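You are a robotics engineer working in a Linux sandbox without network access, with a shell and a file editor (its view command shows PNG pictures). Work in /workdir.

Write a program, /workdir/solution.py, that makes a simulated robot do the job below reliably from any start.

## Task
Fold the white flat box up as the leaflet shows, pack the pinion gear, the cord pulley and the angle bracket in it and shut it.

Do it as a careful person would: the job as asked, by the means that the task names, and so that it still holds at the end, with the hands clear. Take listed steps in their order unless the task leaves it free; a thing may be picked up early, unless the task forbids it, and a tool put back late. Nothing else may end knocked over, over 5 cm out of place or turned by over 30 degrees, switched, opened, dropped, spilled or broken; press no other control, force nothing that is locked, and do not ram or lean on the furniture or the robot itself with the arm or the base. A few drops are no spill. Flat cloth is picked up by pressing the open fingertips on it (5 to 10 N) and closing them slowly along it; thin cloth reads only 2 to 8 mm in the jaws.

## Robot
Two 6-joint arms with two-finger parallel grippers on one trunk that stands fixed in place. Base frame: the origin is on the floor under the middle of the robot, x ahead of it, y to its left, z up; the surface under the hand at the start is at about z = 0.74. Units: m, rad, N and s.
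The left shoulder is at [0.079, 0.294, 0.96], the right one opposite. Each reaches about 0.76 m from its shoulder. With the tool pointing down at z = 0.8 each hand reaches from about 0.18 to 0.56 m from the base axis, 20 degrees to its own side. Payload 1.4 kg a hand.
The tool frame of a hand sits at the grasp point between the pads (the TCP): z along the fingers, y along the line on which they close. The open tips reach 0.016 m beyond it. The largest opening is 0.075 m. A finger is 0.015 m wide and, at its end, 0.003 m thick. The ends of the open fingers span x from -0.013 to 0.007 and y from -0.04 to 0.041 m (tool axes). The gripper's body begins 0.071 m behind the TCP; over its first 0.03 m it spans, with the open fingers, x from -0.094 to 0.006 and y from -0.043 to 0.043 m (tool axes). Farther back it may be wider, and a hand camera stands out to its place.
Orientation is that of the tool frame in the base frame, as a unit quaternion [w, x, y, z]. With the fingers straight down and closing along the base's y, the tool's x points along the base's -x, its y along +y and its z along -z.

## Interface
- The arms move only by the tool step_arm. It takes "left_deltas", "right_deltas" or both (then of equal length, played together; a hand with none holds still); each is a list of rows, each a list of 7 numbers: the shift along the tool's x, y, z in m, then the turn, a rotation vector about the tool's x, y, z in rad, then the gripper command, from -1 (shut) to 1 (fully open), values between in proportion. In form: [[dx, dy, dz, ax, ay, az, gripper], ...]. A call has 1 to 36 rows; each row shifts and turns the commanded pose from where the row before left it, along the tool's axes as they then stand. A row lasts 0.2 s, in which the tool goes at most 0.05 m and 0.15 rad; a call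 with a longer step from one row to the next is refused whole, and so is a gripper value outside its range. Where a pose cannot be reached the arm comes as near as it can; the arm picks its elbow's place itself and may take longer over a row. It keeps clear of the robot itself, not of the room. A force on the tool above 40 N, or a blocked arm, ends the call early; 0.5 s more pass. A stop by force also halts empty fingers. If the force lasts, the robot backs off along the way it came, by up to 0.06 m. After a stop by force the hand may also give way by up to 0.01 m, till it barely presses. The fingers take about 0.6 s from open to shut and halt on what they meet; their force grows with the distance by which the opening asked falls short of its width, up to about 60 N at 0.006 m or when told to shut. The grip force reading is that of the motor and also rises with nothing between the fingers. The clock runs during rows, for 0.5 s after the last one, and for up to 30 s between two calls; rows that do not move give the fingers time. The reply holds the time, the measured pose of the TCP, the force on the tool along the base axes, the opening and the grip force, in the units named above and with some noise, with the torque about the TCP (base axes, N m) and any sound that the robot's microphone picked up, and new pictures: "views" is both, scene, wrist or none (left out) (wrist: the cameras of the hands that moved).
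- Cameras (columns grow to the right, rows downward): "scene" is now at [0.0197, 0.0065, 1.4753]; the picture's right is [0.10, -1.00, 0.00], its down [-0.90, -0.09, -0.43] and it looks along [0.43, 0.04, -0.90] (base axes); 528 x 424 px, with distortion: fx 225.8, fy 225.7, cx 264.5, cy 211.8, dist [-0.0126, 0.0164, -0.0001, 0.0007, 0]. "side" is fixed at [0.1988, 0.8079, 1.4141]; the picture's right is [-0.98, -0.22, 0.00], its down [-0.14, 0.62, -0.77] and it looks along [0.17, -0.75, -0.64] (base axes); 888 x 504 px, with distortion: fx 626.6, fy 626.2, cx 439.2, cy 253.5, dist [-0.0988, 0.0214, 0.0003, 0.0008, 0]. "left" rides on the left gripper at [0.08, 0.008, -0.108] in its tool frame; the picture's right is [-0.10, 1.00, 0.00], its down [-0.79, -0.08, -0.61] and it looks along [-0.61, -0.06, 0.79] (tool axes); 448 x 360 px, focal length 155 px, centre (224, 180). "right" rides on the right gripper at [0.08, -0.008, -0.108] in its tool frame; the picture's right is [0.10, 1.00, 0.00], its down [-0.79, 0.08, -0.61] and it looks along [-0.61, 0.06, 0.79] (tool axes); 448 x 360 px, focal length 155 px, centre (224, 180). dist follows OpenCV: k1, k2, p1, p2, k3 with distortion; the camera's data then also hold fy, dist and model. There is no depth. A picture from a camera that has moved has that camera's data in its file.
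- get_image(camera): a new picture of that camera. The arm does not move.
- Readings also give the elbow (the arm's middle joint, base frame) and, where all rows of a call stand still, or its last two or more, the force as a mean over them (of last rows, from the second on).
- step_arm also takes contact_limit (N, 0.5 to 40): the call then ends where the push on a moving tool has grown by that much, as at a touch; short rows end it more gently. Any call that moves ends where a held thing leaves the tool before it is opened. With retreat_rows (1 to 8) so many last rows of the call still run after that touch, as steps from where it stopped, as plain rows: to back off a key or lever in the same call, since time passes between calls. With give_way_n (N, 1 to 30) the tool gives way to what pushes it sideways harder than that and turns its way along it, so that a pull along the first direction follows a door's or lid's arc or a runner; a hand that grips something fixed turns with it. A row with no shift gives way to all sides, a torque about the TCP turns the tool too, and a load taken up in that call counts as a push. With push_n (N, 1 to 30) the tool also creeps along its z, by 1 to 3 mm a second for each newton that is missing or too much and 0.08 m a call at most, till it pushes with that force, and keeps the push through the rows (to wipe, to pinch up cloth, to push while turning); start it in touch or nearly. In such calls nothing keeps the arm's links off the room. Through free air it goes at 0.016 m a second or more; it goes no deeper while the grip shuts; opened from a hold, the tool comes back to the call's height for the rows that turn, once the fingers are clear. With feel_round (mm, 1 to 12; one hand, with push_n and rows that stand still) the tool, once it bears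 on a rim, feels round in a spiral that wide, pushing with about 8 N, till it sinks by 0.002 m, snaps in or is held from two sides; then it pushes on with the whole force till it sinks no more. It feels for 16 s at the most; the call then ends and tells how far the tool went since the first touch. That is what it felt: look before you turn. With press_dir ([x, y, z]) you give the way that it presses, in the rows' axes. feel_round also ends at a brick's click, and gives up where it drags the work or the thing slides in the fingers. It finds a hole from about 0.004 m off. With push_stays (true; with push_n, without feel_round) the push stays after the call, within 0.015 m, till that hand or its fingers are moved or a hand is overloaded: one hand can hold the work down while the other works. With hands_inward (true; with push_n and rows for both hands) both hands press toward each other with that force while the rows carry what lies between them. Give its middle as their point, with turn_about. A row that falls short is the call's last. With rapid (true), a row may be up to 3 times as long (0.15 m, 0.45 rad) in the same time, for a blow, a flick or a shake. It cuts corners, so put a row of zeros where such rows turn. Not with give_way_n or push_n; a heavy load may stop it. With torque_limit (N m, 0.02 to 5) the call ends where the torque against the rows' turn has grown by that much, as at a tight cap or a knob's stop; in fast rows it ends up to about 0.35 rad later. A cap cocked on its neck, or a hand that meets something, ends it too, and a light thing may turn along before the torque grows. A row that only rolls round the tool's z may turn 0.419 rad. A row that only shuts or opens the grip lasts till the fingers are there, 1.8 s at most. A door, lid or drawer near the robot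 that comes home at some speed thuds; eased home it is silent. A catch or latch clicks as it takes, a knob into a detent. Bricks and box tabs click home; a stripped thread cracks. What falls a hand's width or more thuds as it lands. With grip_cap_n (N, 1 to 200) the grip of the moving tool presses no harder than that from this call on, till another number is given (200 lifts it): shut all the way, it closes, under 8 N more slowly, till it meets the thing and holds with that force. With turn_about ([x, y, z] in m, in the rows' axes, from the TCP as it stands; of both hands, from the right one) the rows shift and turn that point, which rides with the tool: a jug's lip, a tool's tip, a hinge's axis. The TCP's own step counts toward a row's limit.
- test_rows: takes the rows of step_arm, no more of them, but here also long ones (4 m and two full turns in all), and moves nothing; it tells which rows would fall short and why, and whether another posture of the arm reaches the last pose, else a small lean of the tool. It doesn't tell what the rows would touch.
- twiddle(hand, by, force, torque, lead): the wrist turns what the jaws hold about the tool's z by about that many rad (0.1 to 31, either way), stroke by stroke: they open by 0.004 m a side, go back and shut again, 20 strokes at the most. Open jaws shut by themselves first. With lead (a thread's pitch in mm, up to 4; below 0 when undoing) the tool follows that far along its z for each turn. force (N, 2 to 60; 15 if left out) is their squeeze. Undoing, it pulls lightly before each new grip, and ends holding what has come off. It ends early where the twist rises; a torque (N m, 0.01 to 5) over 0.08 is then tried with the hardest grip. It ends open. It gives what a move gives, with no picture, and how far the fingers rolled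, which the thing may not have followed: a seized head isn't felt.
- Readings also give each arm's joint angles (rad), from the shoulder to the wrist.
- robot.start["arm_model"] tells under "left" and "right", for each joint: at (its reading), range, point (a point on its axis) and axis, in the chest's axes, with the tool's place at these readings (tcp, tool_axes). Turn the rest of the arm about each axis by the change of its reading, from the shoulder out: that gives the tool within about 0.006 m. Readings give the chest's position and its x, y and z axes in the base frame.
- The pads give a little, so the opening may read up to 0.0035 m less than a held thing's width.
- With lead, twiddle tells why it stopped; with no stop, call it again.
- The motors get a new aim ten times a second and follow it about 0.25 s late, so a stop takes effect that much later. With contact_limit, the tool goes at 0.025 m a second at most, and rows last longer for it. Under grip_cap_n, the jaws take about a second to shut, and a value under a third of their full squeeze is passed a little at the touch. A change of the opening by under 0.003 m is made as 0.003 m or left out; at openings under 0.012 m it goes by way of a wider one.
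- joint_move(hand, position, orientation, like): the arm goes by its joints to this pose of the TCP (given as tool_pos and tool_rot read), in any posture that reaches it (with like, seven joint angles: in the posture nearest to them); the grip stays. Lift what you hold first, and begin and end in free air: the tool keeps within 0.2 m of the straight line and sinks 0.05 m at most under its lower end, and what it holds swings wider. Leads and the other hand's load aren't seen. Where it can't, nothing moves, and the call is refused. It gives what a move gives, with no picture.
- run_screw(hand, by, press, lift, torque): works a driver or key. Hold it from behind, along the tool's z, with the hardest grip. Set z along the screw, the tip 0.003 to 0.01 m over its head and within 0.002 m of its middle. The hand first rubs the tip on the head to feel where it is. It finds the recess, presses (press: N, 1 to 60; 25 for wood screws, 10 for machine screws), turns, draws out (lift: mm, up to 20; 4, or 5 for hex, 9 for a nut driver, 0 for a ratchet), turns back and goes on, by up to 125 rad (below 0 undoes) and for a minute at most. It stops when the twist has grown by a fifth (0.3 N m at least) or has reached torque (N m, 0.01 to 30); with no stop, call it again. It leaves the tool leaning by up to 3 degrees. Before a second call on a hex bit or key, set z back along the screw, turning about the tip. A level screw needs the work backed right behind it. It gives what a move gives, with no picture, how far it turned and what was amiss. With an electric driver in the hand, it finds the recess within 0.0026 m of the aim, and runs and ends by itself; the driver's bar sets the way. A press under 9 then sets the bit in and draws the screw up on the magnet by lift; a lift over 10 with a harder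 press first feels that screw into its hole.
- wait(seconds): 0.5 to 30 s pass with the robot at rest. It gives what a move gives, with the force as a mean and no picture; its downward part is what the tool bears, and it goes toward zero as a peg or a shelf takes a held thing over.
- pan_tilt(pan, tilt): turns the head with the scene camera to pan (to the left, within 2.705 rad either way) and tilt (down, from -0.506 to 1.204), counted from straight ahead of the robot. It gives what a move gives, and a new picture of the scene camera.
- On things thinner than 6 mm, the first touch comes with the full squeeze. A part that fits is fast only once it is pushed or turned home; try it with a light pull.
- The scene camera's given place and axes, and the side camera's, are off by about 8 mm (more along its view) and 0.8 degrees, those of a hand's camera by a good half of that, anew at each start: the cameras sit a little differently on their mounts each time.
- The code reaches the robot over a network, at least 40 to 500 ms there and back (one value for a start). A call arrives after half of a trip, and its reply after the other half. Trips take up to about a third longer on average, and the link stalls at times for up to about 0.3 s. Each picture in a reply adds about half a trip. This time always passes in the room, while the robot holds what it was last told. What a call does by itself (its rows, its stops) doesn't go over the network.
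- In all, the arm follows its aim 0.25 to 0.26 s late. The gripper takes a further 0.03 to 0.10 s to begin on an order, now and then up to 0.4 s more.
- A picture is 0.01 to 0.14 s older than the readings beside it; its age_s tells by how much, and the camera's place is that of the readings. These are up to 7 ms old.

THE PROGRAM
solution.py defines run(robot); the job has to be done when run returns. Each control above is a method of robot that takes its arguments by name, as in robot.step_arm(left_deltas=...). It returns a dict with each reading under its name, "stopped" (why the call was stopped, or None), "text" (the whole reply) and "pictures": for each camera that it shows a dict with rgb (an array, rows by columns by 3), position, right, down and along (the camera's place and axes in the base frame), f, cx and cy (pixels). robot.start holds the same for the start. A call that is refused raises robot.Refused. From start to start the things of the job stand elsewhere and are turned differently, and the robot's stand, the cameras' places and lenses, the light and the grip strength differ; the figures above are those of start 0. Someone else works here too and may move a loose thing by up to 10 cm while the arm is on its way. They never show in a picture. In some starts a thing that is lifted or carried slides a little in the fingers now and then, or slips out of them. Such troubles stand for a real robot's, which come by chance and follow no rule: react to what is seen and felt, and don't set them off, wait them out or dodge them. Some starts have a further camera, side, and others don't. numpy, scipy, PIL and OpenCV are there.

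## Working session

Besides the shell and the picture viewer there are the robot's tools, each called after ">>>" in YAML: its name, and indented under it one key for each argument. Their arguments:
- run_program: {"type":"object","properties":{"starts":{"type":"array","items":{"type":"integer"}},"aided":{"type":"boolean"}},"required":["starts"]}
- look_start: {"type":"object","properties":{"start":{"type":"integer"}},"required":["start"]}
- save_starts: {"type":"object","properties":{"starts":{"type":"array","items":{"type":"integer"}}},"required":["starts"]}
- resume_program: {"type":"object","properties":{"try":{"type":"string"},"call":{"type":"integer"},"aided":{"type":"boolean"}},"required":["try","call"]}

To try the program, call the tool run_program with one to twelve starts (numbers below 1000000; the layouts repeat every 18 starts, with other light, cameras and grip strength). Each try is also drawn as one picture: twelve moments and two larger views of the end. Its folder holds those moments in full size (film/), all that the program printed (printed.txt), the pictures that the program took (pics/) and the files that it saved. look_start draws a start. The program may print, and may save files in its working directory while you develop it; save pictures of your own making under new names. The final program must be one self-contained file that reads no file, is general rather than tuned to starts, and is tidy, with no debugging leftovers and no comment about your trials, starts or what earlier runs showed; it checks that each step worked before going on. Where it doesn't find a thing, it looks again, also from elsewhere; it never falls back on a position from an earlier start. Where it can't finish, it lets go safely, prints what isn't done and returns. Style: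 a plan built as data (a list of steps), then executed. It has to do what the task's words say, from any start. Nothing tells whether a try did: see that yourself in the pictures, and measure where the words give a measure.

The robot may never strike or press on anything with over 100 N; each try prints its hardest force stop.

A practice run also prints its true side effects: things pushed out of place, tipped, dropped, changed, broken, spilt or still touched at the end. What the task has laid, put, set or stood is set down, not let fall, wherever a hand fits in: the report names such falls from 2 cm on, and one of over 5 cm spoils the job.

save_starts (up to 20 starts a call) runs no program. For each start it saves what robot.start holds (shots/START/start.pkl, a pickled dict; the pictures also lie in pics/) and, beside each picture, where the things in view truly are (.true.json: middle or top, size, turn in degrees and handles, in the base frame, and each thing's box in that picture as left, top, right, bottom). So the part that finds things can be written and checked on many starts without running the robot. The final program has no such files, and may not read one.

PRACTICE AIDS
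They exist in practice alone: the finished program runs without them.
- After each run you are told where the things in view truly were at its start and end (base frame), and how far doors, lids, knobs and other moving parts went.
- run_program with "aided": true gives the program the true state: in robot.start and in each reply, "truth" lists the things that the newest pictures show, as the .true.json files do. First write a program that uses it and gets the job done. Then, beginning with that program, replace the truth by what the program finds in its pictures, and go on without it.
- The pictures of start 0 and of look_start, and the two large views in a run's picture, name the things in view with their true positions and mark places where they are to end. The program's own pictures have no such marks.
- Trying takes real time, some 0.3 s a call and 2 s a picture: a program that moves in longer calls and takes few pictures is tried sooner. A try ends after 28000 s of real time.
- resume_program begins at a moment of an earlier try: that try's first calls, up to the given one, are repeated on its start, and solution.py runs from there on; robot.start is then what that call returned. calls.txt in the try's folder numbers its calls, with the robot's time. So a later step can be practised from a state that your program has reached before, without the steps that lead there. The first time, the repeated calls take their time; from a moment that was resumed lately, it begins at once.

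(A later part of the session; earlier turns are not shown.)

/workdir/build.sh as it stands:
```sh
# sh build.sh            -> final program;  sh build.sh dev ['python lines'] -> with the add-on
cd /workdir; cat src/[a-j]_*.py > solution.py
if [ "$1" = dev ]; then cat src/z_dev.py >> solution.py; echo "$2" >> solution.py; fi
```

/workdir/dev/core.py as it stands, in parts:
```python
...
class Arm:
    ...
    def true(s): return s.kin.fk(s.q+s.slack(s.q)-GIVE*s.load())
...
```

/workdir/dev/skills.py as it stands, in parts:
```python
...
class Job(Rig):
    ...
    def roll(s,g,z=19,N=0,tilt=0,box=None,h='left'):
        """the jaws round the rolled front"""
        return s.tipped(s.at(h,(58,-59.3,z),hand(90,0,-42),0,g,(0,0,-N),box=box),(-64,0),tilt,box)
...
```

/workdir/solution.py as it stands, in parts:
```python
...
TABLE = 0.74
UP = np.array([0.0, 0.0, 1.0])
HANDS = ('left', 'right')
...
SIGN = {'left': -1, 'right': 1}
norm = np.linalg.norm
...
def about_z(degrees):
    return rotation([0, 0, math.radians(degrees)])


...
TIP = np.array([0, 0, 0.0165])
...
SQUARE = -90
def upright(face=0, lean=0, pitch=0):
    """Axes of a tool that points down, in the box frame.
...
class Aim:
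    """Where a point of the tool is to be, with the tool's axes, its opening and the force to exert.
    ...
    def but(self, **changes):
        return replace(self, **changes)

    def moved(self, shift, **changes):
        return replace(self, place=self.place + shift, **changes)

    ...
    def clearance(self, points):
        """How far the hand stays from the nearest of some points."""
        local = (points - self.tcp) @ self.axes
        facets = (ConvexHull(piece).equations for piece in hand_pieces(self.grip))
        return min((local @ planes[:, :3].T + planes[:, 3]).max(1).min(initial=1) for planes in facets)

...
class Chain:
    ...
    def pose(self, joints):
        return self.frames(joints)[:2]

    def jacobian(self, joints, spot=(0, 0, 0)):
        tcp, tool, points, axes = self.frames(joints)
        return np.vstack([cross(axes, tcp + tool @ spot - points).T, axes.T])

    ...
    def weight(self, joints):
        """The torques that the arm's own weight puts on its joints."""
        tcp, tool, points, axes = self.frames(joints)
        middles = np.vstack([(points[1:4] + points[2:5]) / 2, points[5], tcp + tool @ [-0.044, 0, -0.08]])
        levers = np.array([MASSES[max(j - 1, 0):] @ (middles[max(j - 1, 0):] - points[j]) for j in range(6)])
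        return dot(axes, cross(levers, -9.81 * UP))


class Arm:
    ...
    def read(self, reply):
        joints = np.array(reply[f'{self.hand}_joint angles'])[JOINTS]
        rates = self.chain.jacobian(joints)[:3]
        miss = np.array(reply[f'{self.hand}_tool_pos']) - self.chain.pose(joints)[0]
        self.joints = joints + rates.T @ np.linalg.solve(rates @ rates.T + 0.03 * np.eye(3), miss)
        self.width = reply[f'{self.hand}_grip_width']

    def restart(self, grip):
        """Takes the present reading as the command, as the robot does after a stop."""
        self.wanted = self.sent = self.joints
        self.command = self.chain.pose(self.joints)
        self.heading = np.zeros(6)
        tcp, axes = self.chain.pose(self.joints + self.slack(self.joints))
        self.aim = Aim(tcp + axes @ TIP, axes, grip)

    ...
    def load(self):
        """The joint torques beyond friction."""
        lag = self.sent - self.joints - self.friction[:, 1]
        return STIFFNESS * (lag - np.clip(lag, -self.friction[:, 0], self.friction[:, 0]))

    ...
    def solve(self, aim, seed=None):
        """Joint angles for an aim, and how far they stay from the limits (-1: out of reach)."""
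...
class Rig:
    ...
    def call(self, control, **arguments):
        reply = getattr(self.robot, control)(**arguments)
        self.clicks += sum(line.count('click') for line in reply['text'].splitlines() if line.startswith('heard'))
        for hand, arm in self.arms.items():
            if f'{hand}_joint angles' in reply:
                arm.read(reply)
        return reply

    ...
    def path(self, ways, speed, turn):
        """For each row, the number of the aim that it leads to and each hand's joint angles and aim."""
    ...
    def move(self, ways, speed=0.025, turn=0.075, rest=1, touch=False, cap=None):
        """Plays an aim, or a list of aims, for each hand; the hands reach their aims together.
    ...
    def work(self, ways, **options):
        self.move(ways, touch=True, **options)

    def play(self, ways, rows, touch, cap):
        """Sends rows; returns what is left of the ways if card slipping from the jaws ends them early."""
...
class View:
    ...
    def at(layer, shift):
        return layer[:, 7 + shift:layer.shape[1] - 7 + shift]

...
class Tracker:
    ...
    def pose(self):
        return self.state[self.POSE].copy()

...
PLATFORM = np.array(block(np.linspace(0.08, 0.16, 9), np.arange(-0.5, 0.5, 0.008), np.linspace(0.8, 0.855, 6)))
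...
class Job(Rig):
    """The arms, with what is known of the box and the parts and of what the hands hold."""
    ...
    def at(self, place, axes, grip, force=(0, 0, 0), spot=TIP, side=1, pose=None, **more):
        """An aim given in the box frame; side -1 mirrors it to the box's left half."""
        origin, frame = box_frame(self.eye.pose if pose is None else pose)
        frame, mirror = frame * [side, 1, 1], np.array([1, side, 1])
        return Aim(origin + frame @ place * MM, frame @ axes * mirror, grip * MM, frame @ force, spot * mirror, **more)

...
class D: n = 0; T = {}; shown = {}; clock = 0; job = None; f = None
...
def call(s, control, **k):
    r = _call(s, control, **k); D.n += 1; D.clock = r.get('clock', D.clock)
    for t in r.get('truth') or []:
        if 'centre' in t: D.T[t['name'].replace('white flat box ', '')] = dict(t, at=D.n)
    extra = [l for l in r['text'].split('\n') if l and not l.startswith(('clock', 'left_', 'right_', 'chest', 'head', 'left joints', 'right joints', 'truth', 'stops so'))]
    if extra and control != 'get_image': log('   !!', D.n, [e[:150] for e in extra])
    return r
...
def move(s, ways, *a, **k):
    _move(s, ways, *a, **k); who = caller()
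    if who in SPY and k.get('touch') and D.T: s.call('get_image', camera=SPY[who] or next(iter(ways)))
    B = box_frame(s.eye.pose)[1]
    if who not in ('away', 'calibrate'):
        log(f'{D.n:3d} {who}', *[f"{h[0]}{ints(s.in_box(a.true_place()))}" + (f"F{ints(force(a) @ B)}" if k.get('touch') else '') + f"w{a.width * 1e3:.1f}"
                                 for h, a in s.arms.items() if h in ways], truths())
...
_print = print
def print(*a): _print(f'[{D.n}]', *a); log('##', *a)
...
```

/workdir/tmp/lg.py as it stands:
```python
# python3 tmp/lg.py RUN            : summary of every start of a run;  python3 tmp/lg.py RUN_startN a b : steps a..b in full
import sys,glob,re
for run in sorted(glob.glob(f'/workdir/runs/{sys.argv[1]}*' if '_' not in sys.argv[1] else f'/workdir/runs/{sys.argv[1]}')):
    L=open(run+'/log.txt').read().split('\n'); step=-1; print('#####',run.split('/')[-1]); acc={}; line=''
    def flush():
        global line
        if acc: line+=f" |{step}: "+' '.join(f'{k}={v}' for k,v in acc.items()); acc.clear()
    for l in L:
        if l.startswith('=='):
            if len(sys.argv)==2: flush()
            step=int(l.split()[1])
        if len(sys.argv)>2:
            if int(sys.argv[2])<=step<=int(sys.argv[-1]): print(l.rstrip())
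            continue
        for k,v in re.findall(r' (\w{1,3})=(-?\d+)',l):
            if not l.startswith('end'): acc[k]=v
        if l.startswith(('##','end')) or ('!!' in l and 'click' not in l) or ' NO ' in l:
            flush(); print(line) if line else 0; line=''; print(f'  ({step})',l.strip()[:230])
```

```bash
cd /workdir; python3 tmp/lg.py 067_start17 11 13 | head -90; cat tmp/dry.py | head -120
```

```text
##### 067_start17
== 11 crease the front (call 167, 370 s)
168 take_side r[83 14 65]w32.0
169   see r ok 87/89 d[1 -1 1] e[0 -5 -1]
170 take_side r[86 15 22]w32.0
171 take_side r[86 15 20]F[0 0 -3]w2.1 rs=91
172 carry r[17 101 21]F[-1 0 -3]w2.1 box[371 -28]0
173 carry r[84 12 64]F[0 1 0]w25.1 rs=85
174   see r ok 66/94 d[0 -2 0] e[-1 -4 0]
175 get_under_front r[-51 -156 12]w41.1 rfe=84
176 take_side l[-87 27 63]w32.1
177   see l ok 78/83 d[1 -3 0] e[1 -5 -1] rfe~89/1(84)
178 take_side l[-86 25 21]w32.1
179 take_side l[-87 24 21]F[0 -1 -2]w2.0 ls=91
180 get_under_front l[-88 28 33]F[0 1 4]w2.0 r[-48 -156 3]F[1 -1 1]w41.1 box[368 -28]0 t4 bw=1 ls=89
181 get_under_front r[-46 -126 4]F[0 2 -1]w41.1
182 get_under_front l[-87 31 77]F[0 2 7]w25.0 box[369 -25]0 t3 ls=87
183 hold l[1 -76 71]F[0 1 3]w0.0
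184   see l ok 45/52 d[0 11 -1] e[3 2 -2]
185 hold l[-5 -71 -1]F[1 1 -21]w0.0 box[367 -21]0 wt=8 iw=7
      dz l 4.0
186   see l ok 36/37 d[-1 0 0] e[3 -3 -2]
187 crease_front r[-43 -133 2]F[0 7 -3]w22.6
188 sweep l[-2 -73 4]F[1 0 -23]w0.0 r[-43 -125 21]F[-1 9 1]w12.6 wt=26 fw=3 iw=14
189 sweep l[-2 -73 5]F[1 -1 -23]w0.0 r[-42 -102 35]F[0 8 0]w12.6 wt=80 fw=1 iw=11
190 sweep l[-2 -73 4]F[1 -1 -23]w0.0 r[-42 -91 34]F[0 7 -3]w12.4 wt=99
192 crease_front l[-1 -72 5]F[1 0 -23]w0.0 r[-45 -111 21]F[-1 4 -4]w2.1 wt=64 iw=2
193 crease_front l[7 -37 57]F[-1 1 1]w0.0
194 pin_base l[-9 36 6]F[0 -1 -23]w0.0
      dz l -3.0
195 crease_front r[-45 -80 50]F[-1 3 1]w2.1 fw=48
196 crease_front r[-46 -95 80]F[0 -1 2]w28.1 wt=58 fw=22
197   see r ok 99/115 d[-1 -4 0] e[1 -8 -1] fw~24/3(22) wt~55/4(58)
== 12 roll the front over the ears (call 197, 435 s)
198 roll_front r[-3 -133 35]w64.1
199   see r ok 76/88 d[0 -1 0] e[1 -8 -1]
200 sweep l[-7 39 5]F[0 -4 -23]w0.0 r[-10 -80 29]F[1 6 4]w64.5 fw=55
201 sweep l[-7 39 5]F[0 -4 -22]w0.0 r[-3 -60 35]F[0 6 -1]w64.3 rfe=92 fw=89
202 roll_front r[-4 -60 30]F[0 3 0]w36.9 wt=57
203 roll_front l[-6 39 5]F[0 -1 -23]w0.0 r[-5 -67 23]F[-1 2 -5]w33.9 rfe=88 wt=86 fw=78 iw=6
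204 roll_front l[-6 39 5]F[0 -1 -23]w0.0 r[-4 -68 24]F[-1 1 -13]w31.6 rs=90 wt=96 iw=10 ls=90
205 roll_front l[-6 39 5]F[0 -1 -23]w0.0 r[-5 -67 31]F[-2 2 -17]w28.5 rfe=90 wt=94 iw=16
206 roll_front l[-6 39 5]F[0 -1 -23]w0.0 r[-5 -66 34]F[-1 2 -17]w27.2 wt=90 fw=80 iw=25 lfe=91
207 roll_front l[-6 39 5]F[0 -1 -23]w0.0 r[-3 -64 34]F[0 1 -13]w19.5 fw=84 iw=31
208 roll_front l[-6 39 5]F[0 -1 -23]w0.0 r[-3 -60 34]F[0 1 -11]w11.3 wt=99 fw=89 iw=40
209 roll_front l[-7 128 52]F[0 1 2]w0.0
210 pry r[-4 -58 42]F[-1 1 -15]w11.4 fw=90
211 pry r[-4 -57 44]F[-1 0 -15]w10.4 wt=97 iw=33
212 pry r[-3 -57 44]F[-1 0 -14]w13.2 fw=88 iw=39 lfe=89
213 pry r[0 -64 88]F[0 1 3]w26.9 box[368 -15]-1 rfe=88 wt=58 fw=52 iw=22
214   see r ok 93/105 d[0 6 0] e[1 -7 -1] wt~82/7(58) iw~96/7(22)
## Could not roll the front over the ears: the front wall stands at 56 degrees
215 let_go l[-13 148 84]F[1 2 5]w15.9 r[-1 -64 134]F[0 1 2]w42.9
217   see s ok 89/91 d[-1 2 0] e[0 -5 -1] fw~57/2(52) wt~35/12(58) iw~96/40(22)
218 pin_base l[-12 37 4]F[1 -1 -20]w0.0 rs=85 ls=87
      dz l -1.5
219 roll_front r[-5 -130 54]w63.9
220   see r ok 75/92 d[1 6 0] e[1 1 -1] wt~26/11(58) iw~49/12(22)
221 sweep l[-12 31 4]F[0 -3 -21]w0.0 r[-2 -62 46]F[0 2 1]w64.0 fw=87
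222 sweep l[-12 31 4]F[0 -4 -21]w0.0 r[0 -45 48]F[0 1 -2]w63.9 wt=70 fw=78
223 roll_front r[-2 -49 47]F[0 -1 -2]w36.7 rfe=86 wt=81 fw=63 iw=28
224 roll_front l[-12 30 4]F[0 -1 -22]w0.0 r[-1 -47 40]F[0 -2 -7]w32.9 rfe=88 rs=90 wt=84 iw=34 ls=90
225 roll_front l[-12 30 4]F[0 -1 -22]w0.0 r[-1 -45 40]F[0 -3 -16]w32.4 wt=81 iw=38
226 roll_front l[-12 30 4]F[0 -1 -22]w0.0 r[-1 -45 38]F[0 -2 -16]w29.0 rfe=90 wt=80 fw=65 iw=40 lfe=91
227 roll_front l[-12 30 4]F[0 -1 -22]w0.0 r[-1 -44 37]F[0 -2 -16]w25.9 rfe=93 lfe=93
228 roll_front l[-12 30 4]F[0 -1 -22]w0.0 r[0 -45 37]F[1 -1 -12]w16.3 rfe=95 lfe=96
229 roll_front l[-12 30 4]F[0 -1 -22]w0.0 r[1 -44 37]F[1 -2 -10]w6.5 rfe=97 fw=67 lfe=98
230 roll_front l[-8 115 48]F[-1 2 3]w0.0
231 pry r[-2 -42 40]F[0 -1 -12]w6.9
232 pry r[-1 -42 40]F[0 -1 -12]w7.2
233 pry r[-1 -41 39]F[0 -1 -12]w10.4 fw=69
234 pry r[1 -49 88]F[0 0 4]w24.8 box[369 -19]-1 rfe=88 wt=58 fw=52 iw=22 lfe=88
235   see r ok 80/83 d[2 -10 0] e[2 -6 -1] fw~89/7(52) wt~82/7(58) iw~96/7(22)
## Could not roll the front over the ears: the front wall stands at 89 degrees
## Not done: roll the front over the ears; press the tabs into their slots; pack the pinion gear; pack the cord pulley; pack the angle bracket; raise the back; fold the lid's right wing in; fold the lid's left wing in; fold the lid's flap in; shut the lid.
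236 let_go l[-15 152 86]F[1 3 6]w15.9 r[-2 -31 134]F[0 0 3]w40.7
end 513 s box[369 -19]-1 gear[310 365 751] pulley[320 -353 750] bracket[417 -354 751] rfe=88 rs=91 wt=58 fw=52 iw=22 rbe=84 lfe=88 ls=91 lbe=87

# kinematic stand-in for the robot: checks reach and clearances and catches typos before a real try
import sys; sys.path.insert(0,'/workdir/tmp'); import geo
import json,glob,pickle,numpy as np,os
exec(''.join(open(f).read() for f in sorted(glob.glob('/workdir/src/[a-j]_*.py'))))
def dry(s,last=None,quiet=False):
    T={t['name']:t for p in glob.glob(f'/workdir/shots/{s}/pics/*.true.json') for t in json.load(open(p))['things']}
    P={n:[*T[n]['centre'][:2],T[n]['yaw']] for n in PARTS}
    class Fake:
        class Refused(Exception): pass
        def __init__(f): f.start=pickle.load(open(f'/workdir/shots/{s}/start.pkl','rb')); f.t=0; f.n=0; f.pics=0
        def step_arm(f,**k):
            r=dict(f.start,text='heard: click, click',stopped=None); f.t+=.7+.2*max(len(k.get(h+'_deltas',[])) for h in HANDS); f.n+=1
            for h,a in job.arms.items():
                for row in k.get(h+'_deltas',[]): assert norm(row[:3])<=.05 and norm(row[3:6])<=.15,row
                if norm(a.command[0]-a.chain.pose(a.sent)[0])>.002: print('   command lags',h,where())
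                r[h+'_joint angles']=np.insert(a.wanted,2,0); r[h+'_tool_pos']=a.chain.pose(a.wanted)[0]; r[h+'_grip_width']=job.picked.width if job.picked and job.picked.hand==h else a.aim.grip
            return r
        def wait(f,seconds): f.t+=seconds; return f.step_arm(left_deltas=[])
    def where():
        f=sys._getframe(1)
        while f.f_code.co_name in ('path','move','work','play','call','step_arm','<dictcomp>'): f=f.f_back
        return f'{f.f_code.co_name}:{f.f_lineno}'
    fk=Fake(); job=Job(fk); eye=job.eye
    def view(n): fk.pics+=1; return None,None
    def follow(*a,**k):
        for h in HINGES: eye.expect({h:eye.angle(h)},1)
        if eye.angle('lid')==69 and 0: pass
        return True
    def locate(*a): b=T['white flat box']; eye.expect_at([*b['centre'][:2],b['yaw']]); return True
    eye.view=view; eye.follow=follow; eye.locate=locate; eye.sight_fingertips=eye.feel=lambda *a:None
    def grip(h,n,least=1,most=4.5):
        if n in PARTS and not job.picked: job.arms[h].width=sys._getframe(1).f_locals['grasp'].width; job.last=(n,sys._getframe(1).f_locals['grasp'])
    job.check_grip=grip
    t0=tuck0
    globals()['tuck_flap']=lambda *a:t0(*a) or True
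    for a in job.arms.values(): a.learn_friction=lambda b:None
    G=globals(); G['find_part']=lambda n,v:Sighting(*P[n],.95)
    def put(j,g,floor=0.):
        n,g0=job.last; d=g.face-g0.face; o=about_z(d)[:2,:2]@[P[n][0]-g0.x,P[n][1]-g0.y]; P[n]=[g.x+o[0],g.y+o[1],wrap(P[n][2]+d)]
        print(f'   {n}: {g0.hand} face {g0.face:.0f} pitch {g0.pitch} w{g0.width*1e3:.0f} -> {g.x:.3f} {g.y:.3f} face {g.face:.0f}'); put0(j,g,floor)
    G['set_down']=put
    def path(ways,v,w):
        rows=Rig.path(job,ways,v,w); m=[9]*5
        for _,row in rows:
            W=[]; C=[]
            for h,A in job.arms.items():
                q,a=row.get(h,(A.wanted,A.aim)); pose=lambda q:A.chain.pose(q+A.slack(q)); W.append(geo.world(*pose(q),a.grip))
                C.append(geo.world(*pose(q+A.chain.jacobian(q).T@np.r_[a.force,cross(a.axes@a.spot+a.lever,a.force)]/STIFFNESS),a.grip))
            m=np.minimum(m,[geo.gap(*W),min(map(geo.plat,W+C)),min(w[60:,2].min() for w in W)-.74,min(geo.gap(*C),geo.gap(C[0],W[1]),geo.gap(W[0],C[1])),min((.61+(w[:,2]-.74)*.577-w[:,0]).min() for w in W)])
        if m[0]<.035 or m[3]<.028 or m[1]<.016 or m[2]<.007 or m[4]<.012: print('   tight hands/platform/table/commanded/leaflet',np.round(m*1e3),where())
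        return rows
    job.path=path
    for step in PLAN[:last]:
        try: step.skill(job,*step.arguments)
        except Trouble as e:
            import traceback; print(s,'TROUBLE',step.text,e,[f'{f.name}:{f.lineno}' for f in traceback.extract_tb(e.__traceback__)][1:5]); recover(job,step); return
        if not quiet: print(f'{step.text} {fk.t:.0f}s {fk.n} calls {fk.pics} pics')
    print(s,'ok',round(fk.t))
put0=set_down; tuck0=tuck_flap
if sys.argv[1]=='all':
    for s in range(int(sys.argv[3]),18,2): dry(s,int(sys.argv[2]),True)
else: dry(int(sys.argv[1]),int(sys.argv[2]) if len(sys.argv)>2 else None)
```

```bash
cd /workdir; python3 tmp/lg.py 067_start5 11 11 | head -50; ls runs/067_start10 | grep -v look; sed -n 208,216p runs/067_start10/calls.txt | cut -c1-300
cat > tmp/probe_jm.py <<'EOF'
def run(robot):
    job = Job(robot); h = 'left'; a = job.arms[h]
    def res(t): _print(t, 'clock', round(D.clock, 1), 'wanted-read', np.degrees(a.wanted - a.joints).round(2).tolist(), 'head', a.heading.round(0).tolist())
    A = Aim([0.36, 0.3, 0.86], about_z(SQUARE + 30) @ upright(10, 20), 0, free=True); B = Aim([0.3, 0.38, 0.93], about_z(SQUARE) @ upright(0, 0, 10), 0, free=True)
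    def tour(t, n=2):
        for _ in range(n):
            for p in (A, B): job.move({h: p}, rest=2, touch=t != 'learn'); res(t)
    tour('learn', 3); tour('before', 1); _print('friction', np.degrees(a.friction).round(2).T.tolist())
    def jm(joints):
        tcp, axes = a.chain.pose(joints); j0 = a.joints
        try:
            r = job.call('joint_move', hand=h, position=tcp.tolist(), like=np.insert(joints, 2, 0).tolist(), orientation=np.roll(Rotation.from_matrix(axes).as_quat(), 1).tolist())
            _print('joint_move clock', r['clock'], 'asked-read', np.degrees(joints - a.joints).round(2).tolist(), 'moved', np.degrees(a.joints - j0).round(2).tolist(), [l for l in r['text'].split('\n') if not l.startswith(('left_', 'right_', 'chest', 'head', 'truth'))])
        except robot.Refused as e: _print('refused', e); return
        now = a.joints; a.joints = joints; a.restart(0); a.joints = now
    jm(a.solve(A)[0]); job.move({h: B}, touch=True); tour('after far', 1)
    jm(a.joints); tour('after null', 1)
    P = Aim([0.33, 0.4, TABLE], about_z(SQUARE + 90) @ upright(-90, -35), 0)
    job.work({h: [P.moved(0.05 * UP, free=True), P.moved(0.008 * UP), P.but(force=-20 * UP)]}, rest=3); res('pressing')
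    jm(a.joints); job.work({h: [P.but(force=-20 * UP)]}, rest=3); res('pressing again'); job.work({h: [P, P.moved(0.06 * UP)]}); tour('after contact', 1)
    job.work({h: [P.moved(0.05 * UP, free=True), P.moved(0.008 * UP), P.but(force=-20 * UP)]}, rest=3); res('pressing')
    jm(a.sent); res('kept'); a.aim = P.but(force=-20 * UP); a.wanted = a.solve(P, a.joints)[0]; job.work({h: [P, P.moved(0.06 * UP)]}); tour('after loaded', 1)
EOF
sh build.sh dev; cat tmp/probe_jm.py >> solution.py; python3 -c "import ast;ast.parse(open('solution.py').read())"; python3 - <<'EOF'
import json,glob
for s in range(18):
    T={t['name']:t for p in glob.glob(f'/workdir/shots/{s}/pics/*.true.json') for t in json.load(open(p))['things']}
    print(s,[(n.split()[1],[round(x,2) for x in T[n]['centre'][:2]]) for n in ('pinion gear','cord pulley','angle bracket')])
EOF
```

```text
##### 067_start5
== 11 crease the front (call 153, 335 s)
154 take_side r[85 16 64]w32.0
155   see r ok 75/84 d[2 1 0] e[-1 -4 -1]
156 take_side r[86 14 22]w32.0
157 take_side r[87 14 21]F[0 1 -4]w2.2 rs=91
158 carry r[16 106 22]F[0 -1 -1]w2.2 box[375 -27]0
159 carry r[86 13 62]F[0 0 1]w24.8 rs=86
160   see r ok 81/86 d[1 0 0] e[-4 -3 0]
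161 get_under_front r[-48 -156 12]w41.0
162 take_side l[-84 24 66]w31.0
163   see l ok 69/71 d[0 -3 0] e[-4 -6 -1]
164 take_side l[-85 25 22]w31.0
165 take_side l[-87 26 20]F[0 -1 -3]w2.2 ls=91
166 get_under_front l[-88 30 30]F[0 0 2]w2.2 r[-50 -156 4]F[1 0 0]w41.0 box[371 -26]0 t3
167 get_under_front r[-48 -126 4]F[0 2 -1]w41.0
168 get_under_front l[-87 31 77]F[0 1 5]w24.8 box[372 -23]0 t3 ls=86
169 hold l[2 -79 75]F[0 0 1]w0.0
170   see l ok 40/42 d[-2 12 0] e[-3 2 -1]
171 hold l[-3 -75 3]F[1 0 -23]w0.0 box[371 -20]0 iw=6 wt=8
      dz l 0.2
172   see l ok 32/32 d[1 0 -1] e[-1 -2 -1]
173 crease_front r[-45 -133 2]F[0 7 -4]w22.3
174 sweep l[-2 -75 4]F[1 -1 -23]w0.0 r[-45 -122 22]F[-1 6 0]w12.6 iw=14 wt=35
175 sweep l[-2 -75 4]F[1 -1 -24]w0.0 r[-45 -104 31]F[0 6 -1]w12.2 iw=11 wt=80
176 sweep l[-2 -75 3]F[1 -1 -24]w0.0 r[-45 -95 31]F[0 7 -5]w13.0 iw=9 wt=97
   !! 178 ['stopped in row 4 (right hand): the held thing left the tool; the commanded pose is now the measured one']
   !! 179 ['stopped in row 15 (left hand): the arm was blocked; the commanded pose is now the measured one']
## Could not crease the front: an arm was stopped: stopped in row 15 (left hand): the arm was blocked; the commanded pose is now the measured one
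180 let_go l[-11 -41 28]F[1 2 5]w15.8 r[-51 -123 66]F[1 -1 3]w18.4 box[372 -3]-1 rs=80 iw=1 wt=56
182   see s ok 78/80 d[1 14 -1] e[-1 -5 -1] fw~1/6(0) wt~56/24(56) iw~1/26(1)
183 get_under_front r[-51 -159 11]w42.5
184 take_side l[-91 30 58]w32.0
185   see l ok 73/77 d[-2 0 0] e[-3 -5 -2] wt~53/18(56) iw~3/21(1)
186 take_side l[-89 24 22]w32.0
187 take_side l[-88 27 19]F[0 -1 -2]w2.2 box[369 -5]-3 ls=91
188 get_under_front l[-88 31 28]F[0 0 4]w2.2 r[-48 -157 4]F[0 1 0]w42.5 box[369 -1]-3 t3
189 get_under_front r[-47 -129 3]F[0 4 -3]w42.1 box[368 3]-2 t3 wt=67 fw=2
190 get_under_front l[-86 33 76]F[0 1 5]w24.8 box[370 12]-2 t2 ls=86 wt=59
191 hold l[5 -72 75]F[0 -3 -2]w0.0
192   see l ok 65/65 d[1 18 0] e[-1 -3 -1] wt~47/17(59) iw~8/19(1)
193 hold l[2 -61 2]F[0 -5 -30]w0.0 box[370 15]-2
      dz l 1.1
194   see l NO 18/34 d[0 0 0] e[-1 -6 -1] wt~12/6(59) iw~7/6(2)
195   see s ok 25/36 d[-1 1 -1] e[-1 -5 -1] wt~12/6(59) iw~7/6(2)
196 crease_front r[-47 -128 4]F[0 4 -4]w21.6 fw=0
197 sweep l[4 -63 3]F[0 -6 -30]w0.0 r[-44 -110 38]F[0 2 0]w11.9 wt=72 fw=2
198 sweep l[3 -63 3]F[0 -6 -29]w0.0 r[-44 -94 41]F[0 3 -1]w11.9 iw=5 wt=92 fw=3
199 sweep l[4 -63 4]F[0 -6 -30]w0.0 r[-43 -86 36]F[0 4 -4]w11.9 wt=104
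201 crease_front l[4 -63 4]F[0 -5 -30]w0.0 r[-48 -108 21]F[0 0 -1]w2.2 iw=2 wt=64 fw=0
calls.txt
film
film.png
log.txt
m00.state
m01.state
m02.state
m03.state
m04.state
m05.state
m06.state
m07.state
m08.state
m09.state
m10.state
m11.state
m12.state
m13.state
m14.state
pics
printed.txt
solution.py
208 447.3 s step_arm
209 450.0 s step_arm
210 452.2 s step_arm
211 454.1 s step_arm
212 455.9 s step_arm
213 457.7 s step_arm
214 460.1 s step_arm
215 462.2 s step_arm
216 464.3 s step_arm
0 [('gear', [0.25, 0.29]), ('pulley', [0.33, -0.13]), ('bracket', [0.5, -0.06])]
1 [('gear', [0.31, 0.31]), ('pulley', [0.42, -0.14]), ('bracket', [0.2, -0.15])]
2 [('gear', [0.51, 0.32]), ('pulley', [0.53, -0.22]), ('bracket', [0.49, -0.14])]
3 [('gear', [0.23, 0.15]), ('pulley', [0.46, -0.23]), ('bracket', [0.21, -0.23])]
4 [('gear', [0.26, 0.26]), ('pulley', [0.37, -0.18]), ('bracket', [0.27, -0.15])]
5 [('gear', [0.32, 0.2]), ('pulley', [0.2, -0.22]), ('bracket', [0.3, -0.23])]
6 [('gear', [0.25, 0.31]), ('pulley', [0.33, -0.13]), ('bracket', [0.2, -0.08])]
7 [('gear', [0.26, 0.2]), ('pulley', [0.42, -0.25]), ('bracket', [0.3, -0.21])]
8 [('gear', [0.28, 0.16]), ('pulley', [0.43, -0.25]), ('bracket', [0.32, -0.35])]
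9 [('gear', [0.41, 0.19]), ('pulley', [0.41, -0.22]), ('bracket', [0.34, -0.35])]
10 [('gear', [0.31, 0.14]), ('pulley', [0.3, -0.29]), ('bracket', [0.47, -0.34])]
11 [('gear', [0.29, 0.31]), ('pulley', [0.27, -0.05]), ('bracket', [0.29, -0.12])]
12 [('gear', [0.46, 0.11]), ('pulley', [0.38, -0.28]), ('bracket', [0.24, -0.25])]
13 [('gear', [0.45, 0.39]), ('pulley', [0.45, -0.16]), ('bracket', [0.27, -0.17])]
14 [('gear', [0.34, 0.17]), ('pulley', [0.24, -0.3]), ('bracket', [0.43, -0.3])]
15 [('gear', [0.37, 0.16]), ('pulley', [0.48, -0.22]), ('bracket', [0.3, -0.24])]
16 [('gear', [0.35, 0.32]), ('pulley', [0.3, -0.17]), ('bracket', [0.41, -0.09])]
17 [('gear', [0.36, 0.12]), ('pulley', [0.59, -0.29]), ('bracket', [0.46, -0.31])]
```

>>> run_program:
  starts: [14]
  aided: true

```text
start 14: the program ran to its end; ended at 64 s after 26 calls; force stops 0; side effects: none; picture: runs/068_start14/film.png
truly, at the start (base frame, m): white flat box middle [0.344, -0.122, 0.741], turned -90.0 degrees; pinion gear middle [0.342, 0.173, 0.751], turned -16.0 degrees; white flat box inside top [0.346, -0.122, 0.743], turned -90.0 degrees; cord pulley middle [0.236, -0.298, 0.75], turned -31.0 degrees; angle bracket middle [0.431, -0.3, 0.751], turned 9.0 degrees; white flat box left front ear middle [0.261, -0.017, 0.741], turned to 0.0 degrees (shut 90.0, open 0.0); white flat box right front ear middle [0.263, -0.227, 0.741], turned to 0.0 degrees (shut 90.0, open 0.0); white flat box right side middle [0.344, -0.227, 0.741], turned to 0.0 degrees (shut 90.0, open 0.0); white flat box left side middle [0.343, -0.017, 0.741], turned to 0.0 degrees (shut 90.0, open 0.0); white flat box front wall middle [0.263, -0.122, 0.741], turned to -0.0 degrees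 (shut 90.0, open 0.0); white flat box right back ear middle [0.425, -0.226, 0.741], turned to 0.0 degrees (shut 90.0, open 0.0); white flat box wall top middle [0.241, -0.122, 0.741], turned to -0.0 degrees (shut 90.0, open 0.0); white flat box inner wall middle [0.219, -0.123, 0.741], turned to 0.0 degrees (shut 90.0, open 0.0); white flat box left back ear middle [0.424, -0.017, 0.741], turned to 0.0 degrees (shut 90.0, open 0.0); white flat box back wall middle [0.425, -0.121, 0.741], turned to -0.0 degrees (shut 90.0, open 0.0); white flat box right lid wing middle [0.504, -0.216, 0.741], turned to 0.0 degrees (shut 90.0, open 0.0)
truly, at the end (base frame, m): white flat box middle [0.344, -0.122, 0.741], turned -90.0 degrees; pinion gear middle [0.342, 0.173, 0.751], turned -16.0 degrees; white flat box inside top [0.346, -0.122, 0.743], turned -90.0 degrees; cord pulley middle [0.236, -0.298, 0.75], turned -31.0 degrees; angle bracket middle [0.431, -0.3, 0.751], turned 9.0 degrees; white flat box right front ear middle [0.263, -0.227, 0.741], turned to 0.0 degrees (shut 90.0, open 0.0); white flat box right side middle [0.344, -0.227, 0.741], turned to 0.0 degrees (shut 90.0, open 0.0); white flat box right back ear middle [0.425, -0.226, 0.741], turned to 0.0 degrees (shut 90.0, open 0.0); white flat box front wall middle [0.263, -0.122, 0.741], turned to -0.0 degrees (shut 90.0, open 0.0); white flat box wall top middle [0.241, -0.122, 0.741], turned to -0.0 degrees (shut 90.0, open 0.0); white flat box inner wall middle [0.219, -0.123, 0.741], turned to 0.0 degrees (shut 90.0, open 0.0); white flat box back wall middle [0.425, -0.121, 0.741], turned to -0.0 degrees (shut 90.0, open 0.0); white flat box right lid wing middle [0.504, -0.216, 0.741], turned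 to 0.0 degrees (shut 90.0, open 0.0); white flat box lid middle [0.501, -0.121, 0.741], turned to -0.0 degrees (shut 90.0, open 0.0); white flat box left front ear middle [0.261, -0.017, 0.741], turned to 0.0 degrees (shut 90.0, open 0.0); white flat box left side middle [0.343, -0.017, 0.741], turned to 0.0 degrees (shut 90.0, open 0.0)
truly, parts that move: white flat box left front ear turns from 90 (shut) to 0 (open) degrees: 0 at the start, 0 to 0 on the way, 0 at the end; white flat box right front ear turns from 90 (shut) to 0 (open) degrees: 0 at the start, 0 to 0 on the way, 0 at the end; white flat box right side turns from 90 (shut) to 0 (open) degrees: 0 at the start, 0 to 0 on the way, 0 at the end; white flat box left side turns from 90 (shut) to 0 (open) degrees: 0 at the start, 0 to 0 on the way, 0 at the end; white flat box front wall turns from 90 (shut) to 0 (open) degrees: -0 at the start, -0 to -0 on the way, -0 at the end; white flat box right back ear turns from 90 (shut) to 0 (open) degrees: 0 at the start, 0 to 0 on the way, 0 at the end; white flat box wall top turns from 90 (shut) to 0 (open) degrees: -0 at the start, -0 to -0 on the way, -0 at the end; white flat box inner wall turns from 90 (shut) to 0 (open) degrees: 0 at the start, 0 to 0 on the way, 0 at the end
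 wanted-read [-0.18, -0.29, 0.62, -0.26, 0.02, -0.14] head [-1.0, -1.0, 1.0, 1.0, -1.0, -1.0]
learn clock 12.7 wanted-read [0.01, -0.56, 0.83, -0.3, 0.27, -0.03] head [1.0, 1.0, -1.0, -1.0, 1.0, 1.0]
learn clock 15.2 wanted-read [0.15, 0.49, -0.83, 0.32, 0.06, -0.08] head [-1.0, -1.0, 1.0, 1.0, -1.0, -1.0]
before clock 17.6 wanted-read [-0.11, 0.57, -0.54, 0.02, -0.24, -0.21] head [1.0, 1.0, -1.0, -1.0, 1.0, 1.0]
before clock 20.1 wanted-read [-0.16, -0.11, 0.06, 0.02, -0.22, -0.14] head [-1.0, -1.0, 1.0, 1.0, -1.0, -1.0]
friction [[0.2, 0.34, 0.17, 0.31, 0.52, 0.49], [0.03, -0.2, 0.01, 0.02, 0.14, -0.04]]
joint_move clock 21.4 asked-read [0.1, 0.75, -0.59, -0.28, 0.54, 0.25] moved [17.0, 14.59, -4.54, -5.71, 11.41, 58.44] ['clock: 21.4']
after far clock 26.1 wanted-read [0.02, 0.46, -0.36, 0.08, -0.14, -0.14] head [1.0, 1.0, -1.0, -1.0, 1.0, 1.0]
after far clock 28.6 wanted-read [-0.16, -0.19, 0.2, 0.02, -0.33, 0.15] head [-1.0, -1.0, 1.0, 1.0, -1.0, -1.0]
joint_move clock 29.5 asked-read [-0.09, -0.01, -0.0, 0.01, -0.07, -0.11] moved [0.09, 0.01, 0.0, -0.01, 0.07, 0.11] ['clock: 29.5']
after null clock 32.0 wanted-read [-0.07, 0.78, -0.66, 0.31, -0.15, 0.19] head [1.0, 1.0, -1.0, -1.0, 1.0, 1.0]
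after null clock 34.5 wanted-read [0.07, 0.09, -0.3, 0.39, -0.1, 0.15] head [-1.0, -1.0, 1.0, 1.0, -1.0, -1.0]
pressing clock 38.5 wanted-read [0.1, 0.44, 0.22, 1.71, -1.43, 1.27] head [-1.0, 1.0, 1.0, -1.0, 1.0, -1.0]
joint_move clock 39.5 asked-read [-0.05, 0.33, 0.07, -0.91, 0.59, -0.35] moved [0.05, -0.33, -0.07, 0.91, -0.59, 0.35] ['clock: 39.5']
pressing again clock 42.0 wanted-read [-0.23, 0.46, 0.18, 1.77, -1.41, 0.85] head [1.0, 1.0, 1.0, 1.0, -1.0, 1.0]
after contact clock 47.9 wanted-read [-0.11, -0.53, -0.36, 0.09, -0.13, -0.32] head [1.0, -1.0, -1.0, 1.0, 1.0, 1.0]
after contact clock 50.4 wanted-read [-0.12, -0.23, 0.29, -0.03, -0.24, -0.07] head [-1.0, -1.0, 1.0, 1.0, -1.0, -1.0]
pressing clock 54.5 wanted-read [0.17, 0.55, -0.04, 1.8, -1.53, 0.92] head [-1.0, 1.0, 1.0, -1.0, 1.0, -1.0]
joint_move clock 55.4 asked-read [0.04, 4.39, 1.01, -12.44, 6.12, -2.53] moved [-0.03, 0.01, -0.0, -0.01, -0.1, -0.0] ['clock: 55.4']
kept clock 55.4 wanted-read [0.04, 4.39, 1.01, -12.44, 6.12, -2.53] head [0.0, 0.0, 0.0, 0.0, 0.0, 0.0]
after loaded clock 61.3 wanted-read [-0.08, -0.49, -0.36, 0.26, -0.15, -0.32] head [1.0, -1.0, -1.0, 1.0, 1.0, 1.0]
after loaded clock 63.8 wanted-read [-0.03, -0.27, 0.22, 0.23, -0.23, 0.15] head [-1.0, -1.0, 1.0, 1.0, -1.0, -1.0]
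```

```bash
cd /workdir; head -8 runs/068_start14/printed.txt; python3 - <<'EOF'
import pickle,glob,numpy as np
np.set_printoptions(precision=2,suppress=True,linewidth=200)
for r in ('067_start10','067_start17','067_start5','066_start1'):
  for m in (2,7,9,11):
    try: d=pickle.load(open(f'runs/{r}/m{m:02d}.state','rb'))
    except Exception as e: continue
    for h in ('left','right'): print(r,m,h[0],np.degrees(d['arms'][h]['friction']).T.ravel())
EOF
```

```text
learn clock 2.8 wanted-read [0.3, -0.43, -0.59, 0.68, -0.02, 0.37] head [-1.0, 1.0, 1.0, -1.0, 1.0, -1.0]
learn clock 5.3 wanted-read [-0.18, 0.55, 0.02, -0.5, 0.08, -0.26] head [-1.0, -1.0, 1.0, 1.0, -1.0, -1.0]
learn clock 7.8 wanted-read [-0.05, -0.01, -0.05, -0.07, -0.16, 0.08] head [1.0, 1.0, -1.0, -1.0, 1.0, 1.0]
learn clock 10.2 wanted-read [-0.18, -0.29, 0.62, -0.26, 0.02, -0.14] head [-1.0, -1.0, 1.0, 1.0, -1.0, -1.0]
learn clock 12.7 wanted-read [0.01, -0.56, 0.83, -0.3, 0.27, -0.03] head [1.0, 1.0, -1.0, -1.0, 1.0, 1.0]
learn clock 15.2 wanted-read [0.15, 0.49, -0.83, 0.32, 0.06, -0.08] head [-1.0, -1.0, 1.0, 1.0, -1.0, -1.0]
before clock 17.6 wanted-read [-0.11, 0.57, -0.54, 0.02, -0.24, -0.21] head [1.0, 1.0, -1.0, -1.0, 1.0, 1.0]
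before clock 20.1 wanted-read [-0.16, -0.11, 0.06, 0.02, -0.22, -0.14] head [-1.0, -1.0, 1.0, 1.0, -1.0, -1.0]
067_start10 2 l [ 0.21  0.98  1.06  0.73  0.36  0.48  0.09  0.32 -0.64 -0.07  0.04  0.  ]
067_start10 2 r [ 0.22  1.04  0.79  0.47  0.53  0.33 -0.    0.1  -0.32  0.14 -0.31 -0.2 ]
067_start10 7 l [ 0.22  0.76  0.33  0.33  0.32  0.31  0.03 -0.05 -0.02  0.    0.01  0.12]
067_start10 7 r [ 0.26  0.78  0.49  0.39  0.56  0.38 -0.11 -0.32  0.51 -0.43  0.03 -0.37]
067_start10 9 l [ 0.3   0.63  0.4   0.29  0.38  0.41  0.04 -0.25  0.23  0.24 -0.23 -0.03]
067_start10 9 r [ 0.36  0.76  0.36  0.22  0.54  0.34  0.12 -0.21  0.26  0.11  0.07 -0.12]
067_start10 11 l [ 0.19  0.71  0.74  0.28  0.35  0.28 -0.33 -0.22 -0.49  0.25 -0.11 -0.38]
067_start10 11 r [ 0.2   0.54  0.55  0.39  0.5   0.42  0.   -0.69  0.47 -0.18  0.13 -0.15]
067_start17 2 l [ 0.31  0.24  0.24  0.28  0.56  0.31  0.13  0.04 -0.15 -0.08 -0.1  -0.11]
067_start17 2 r [ 0.31  0.58  0.11  0.48  0.6   0.41 -0.03 -0.12  0.26  0.22 -0.09 -0.03]
067_start17 7 l [ 0.16  0.52  0.23  0.34  0.4   0.51  0.09  0.22  0.29 -0.23 -0.01 -0.03]
067_start17 7 r [ 0.21  1.18  0.98  0.63  0.57  0.41 -0.11 -0.13  0.08  0.14 -0.13 -0.16]
067_start17 9 l [ 0.12  0.81  0.52  0.23  0.43  0.32  0.    0.05  0.27  0.11 -0.03 -0.07]
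067_start17 9 r [ 0.17  0.53  0.83  0.77  0.52  0.16  0.   -0.17 -0.37 -0.31  0.01  0.13]
067_start17 11 l [ 0.17  0.68  0.14  0.4   0.45  0.38 -0.01 -0.04  0.69 -0.45 -0.07  0.09]
067_start17 11 r [ 0.11  0.69  0.58  0.64  0.47  0.41  0.2  -0.04  0.21 -0.44 -0.02  0.21]
067_start5 2 l [ 0.19  0.43  0.16  0.21  0.39  0.41 -0.02 -0.3  -0.2  -0.27 -0.15 -0.15]
067_start5 2 r [ 0.21  0.78  0.53  0.48  0.57  0.43  0.01 -0.1  -0.04  0.09 -0.04 -0.17]
067_start5 7 l [ 0.16  0.71  0.45  0.39  0.51  0.2   0.08  0.71 -0.26 -0.12  0.1   0.28]
067_start5 7 r [ 0.19  0.85  0.51  0.35  0.37  0.42 -0.05 -0.25  0.24 -0.15 -0.25 -0.2 ]
067_start5 9 l [ 0.19  0.37  0.54  0.46  0.52  0.24  0.01  0.17  0.01 -0.4   0.11  0.34]
067_start5 9 r [ 0.15  0.89  0.51  0.26  0.37  0.33 -0.09 -0.11  0.22  0.15 -0.26 -0.22]
067_start5 11 l [ 0.19  0.52  0.2   0.33  0.53  0.4   0.01 -0.04  0.23  0.04  0.08  0.11]
067_start5 11 r [ 0.11  0.75  0.41  0.39  0.3   0.28 -0.14 -0.06  0.02 -0.05 -0.15 -0.2 ]
066_start1 7 l [ 0.17  0.48  0.11  0.17  0.33  0.48 -0.07  0.3  -0.26  0.25  0.    0.25]
066_start1 7 r [ 0.29  0.89  0.67  0.67  0.33  0.39  0.04  0.02 -0.29  0.32  0.02  0.1 ]
066_start1 9 l [ 0.11  0.37  0.17  0.42  0.35  0.34  0.24  0.02 -0.1  -0.46 -0.08  0.29]
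066_start1 9 r [ 0.17  0.79  0.47  0.71  0.35  0.3  -0.04 -0.23 -0.21  0.2  -0.04  0.18]
```

```bash
cd /workdir; cat > tmp/probe_fr.py <<'EOF'
def run(robot):
    job = Job(robot); rng = np.random.default_rng(1); rec = []
    for a in job.arms.values(): a.learn_friction = lambda b: None
    def go(goals, tail, kind):
        rows = job.path({h: [g] for h, g in goals.items()}, 0.025, 0.075); last = rows[-1][1]
        prev = rows[-2][1] if len(rows) > 1 else {h: (a.wanted, a.aim) for h, a in job.arms.items()}
        rows = rows[:-1] + [(0, {h: (last[h][0] + (prev[h][0] - last[h][0]) * s, last[h][1]) for h in HANDS}) for s in tail]
        b = {h: a.joints for h, a in job.arms.items()}
        job.play({h: [g] for h, g in goals.items()}, rows, True, None)
        for h, a in job.arms.items(): rec.append(dict(h=h, kind=kind, tail=tail, sent=a.sent, joints=a.joints, head=a.heading, w=a.chain.weight(a.joints), moved=a.joints - b[h], J=a.chain.jacobian(a.joints, TIP), step=last[h][0] - prev[h][0]))
    tails = [(0, 0), (0.4, 0.1, 0), (0.5, 0.2, 0.05, 0)]
    for i in range(18):
        while True:
            x, y, z = rng.uniform([0.28, 0.15, 0.86], [0.45, 0.35, 0.92]); ax = upright(rng.uniform(-70, 70), rng.uniform(-10, 35), rng.uniform(-20, 20)); d = rng.normal(size=3); d *= 0.035 / norm(d)
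            g = [{h: job.at(np.array([y, x, z - TABLE]) * 1e3 + k * d * 1e3, ax, 0, side=SIGN[h], pose=(0, 0, SQUARE), free=not k) for h in HANDS} for k in (0, 1)]
            if all(job.arms[h].solve(q[h])[1] > .15 and q[h].clearance(PLATFORM) > .03 for q in g for h in HANDS): break
        go(g[0], tails[i % 3], 'free'); go(g[1], tails[i % 3], 'line')
    pickle.dump(rec, open('rec.pkl', 'wb'))
EOF
sh build.sh dev; cat tmp/probe_fr.py >> solution.py; python3 - <<'EOF'
import pickle,numpy as np
exec(open('/workdir/solution.py').read())
class R:
    start=pickle.load(open('/workdir/shots/3/start.pkl','rb')); n=0
    def step_arm(s,**k): s.n+=max(map(len,k.values()))*.2+.7; return dict(s.start,text='',stopped=None)
import os; os.chdir('/tmp'); r=R(); run(r); _print(r.n)
EOF
```

```text
74.39999999999999
```

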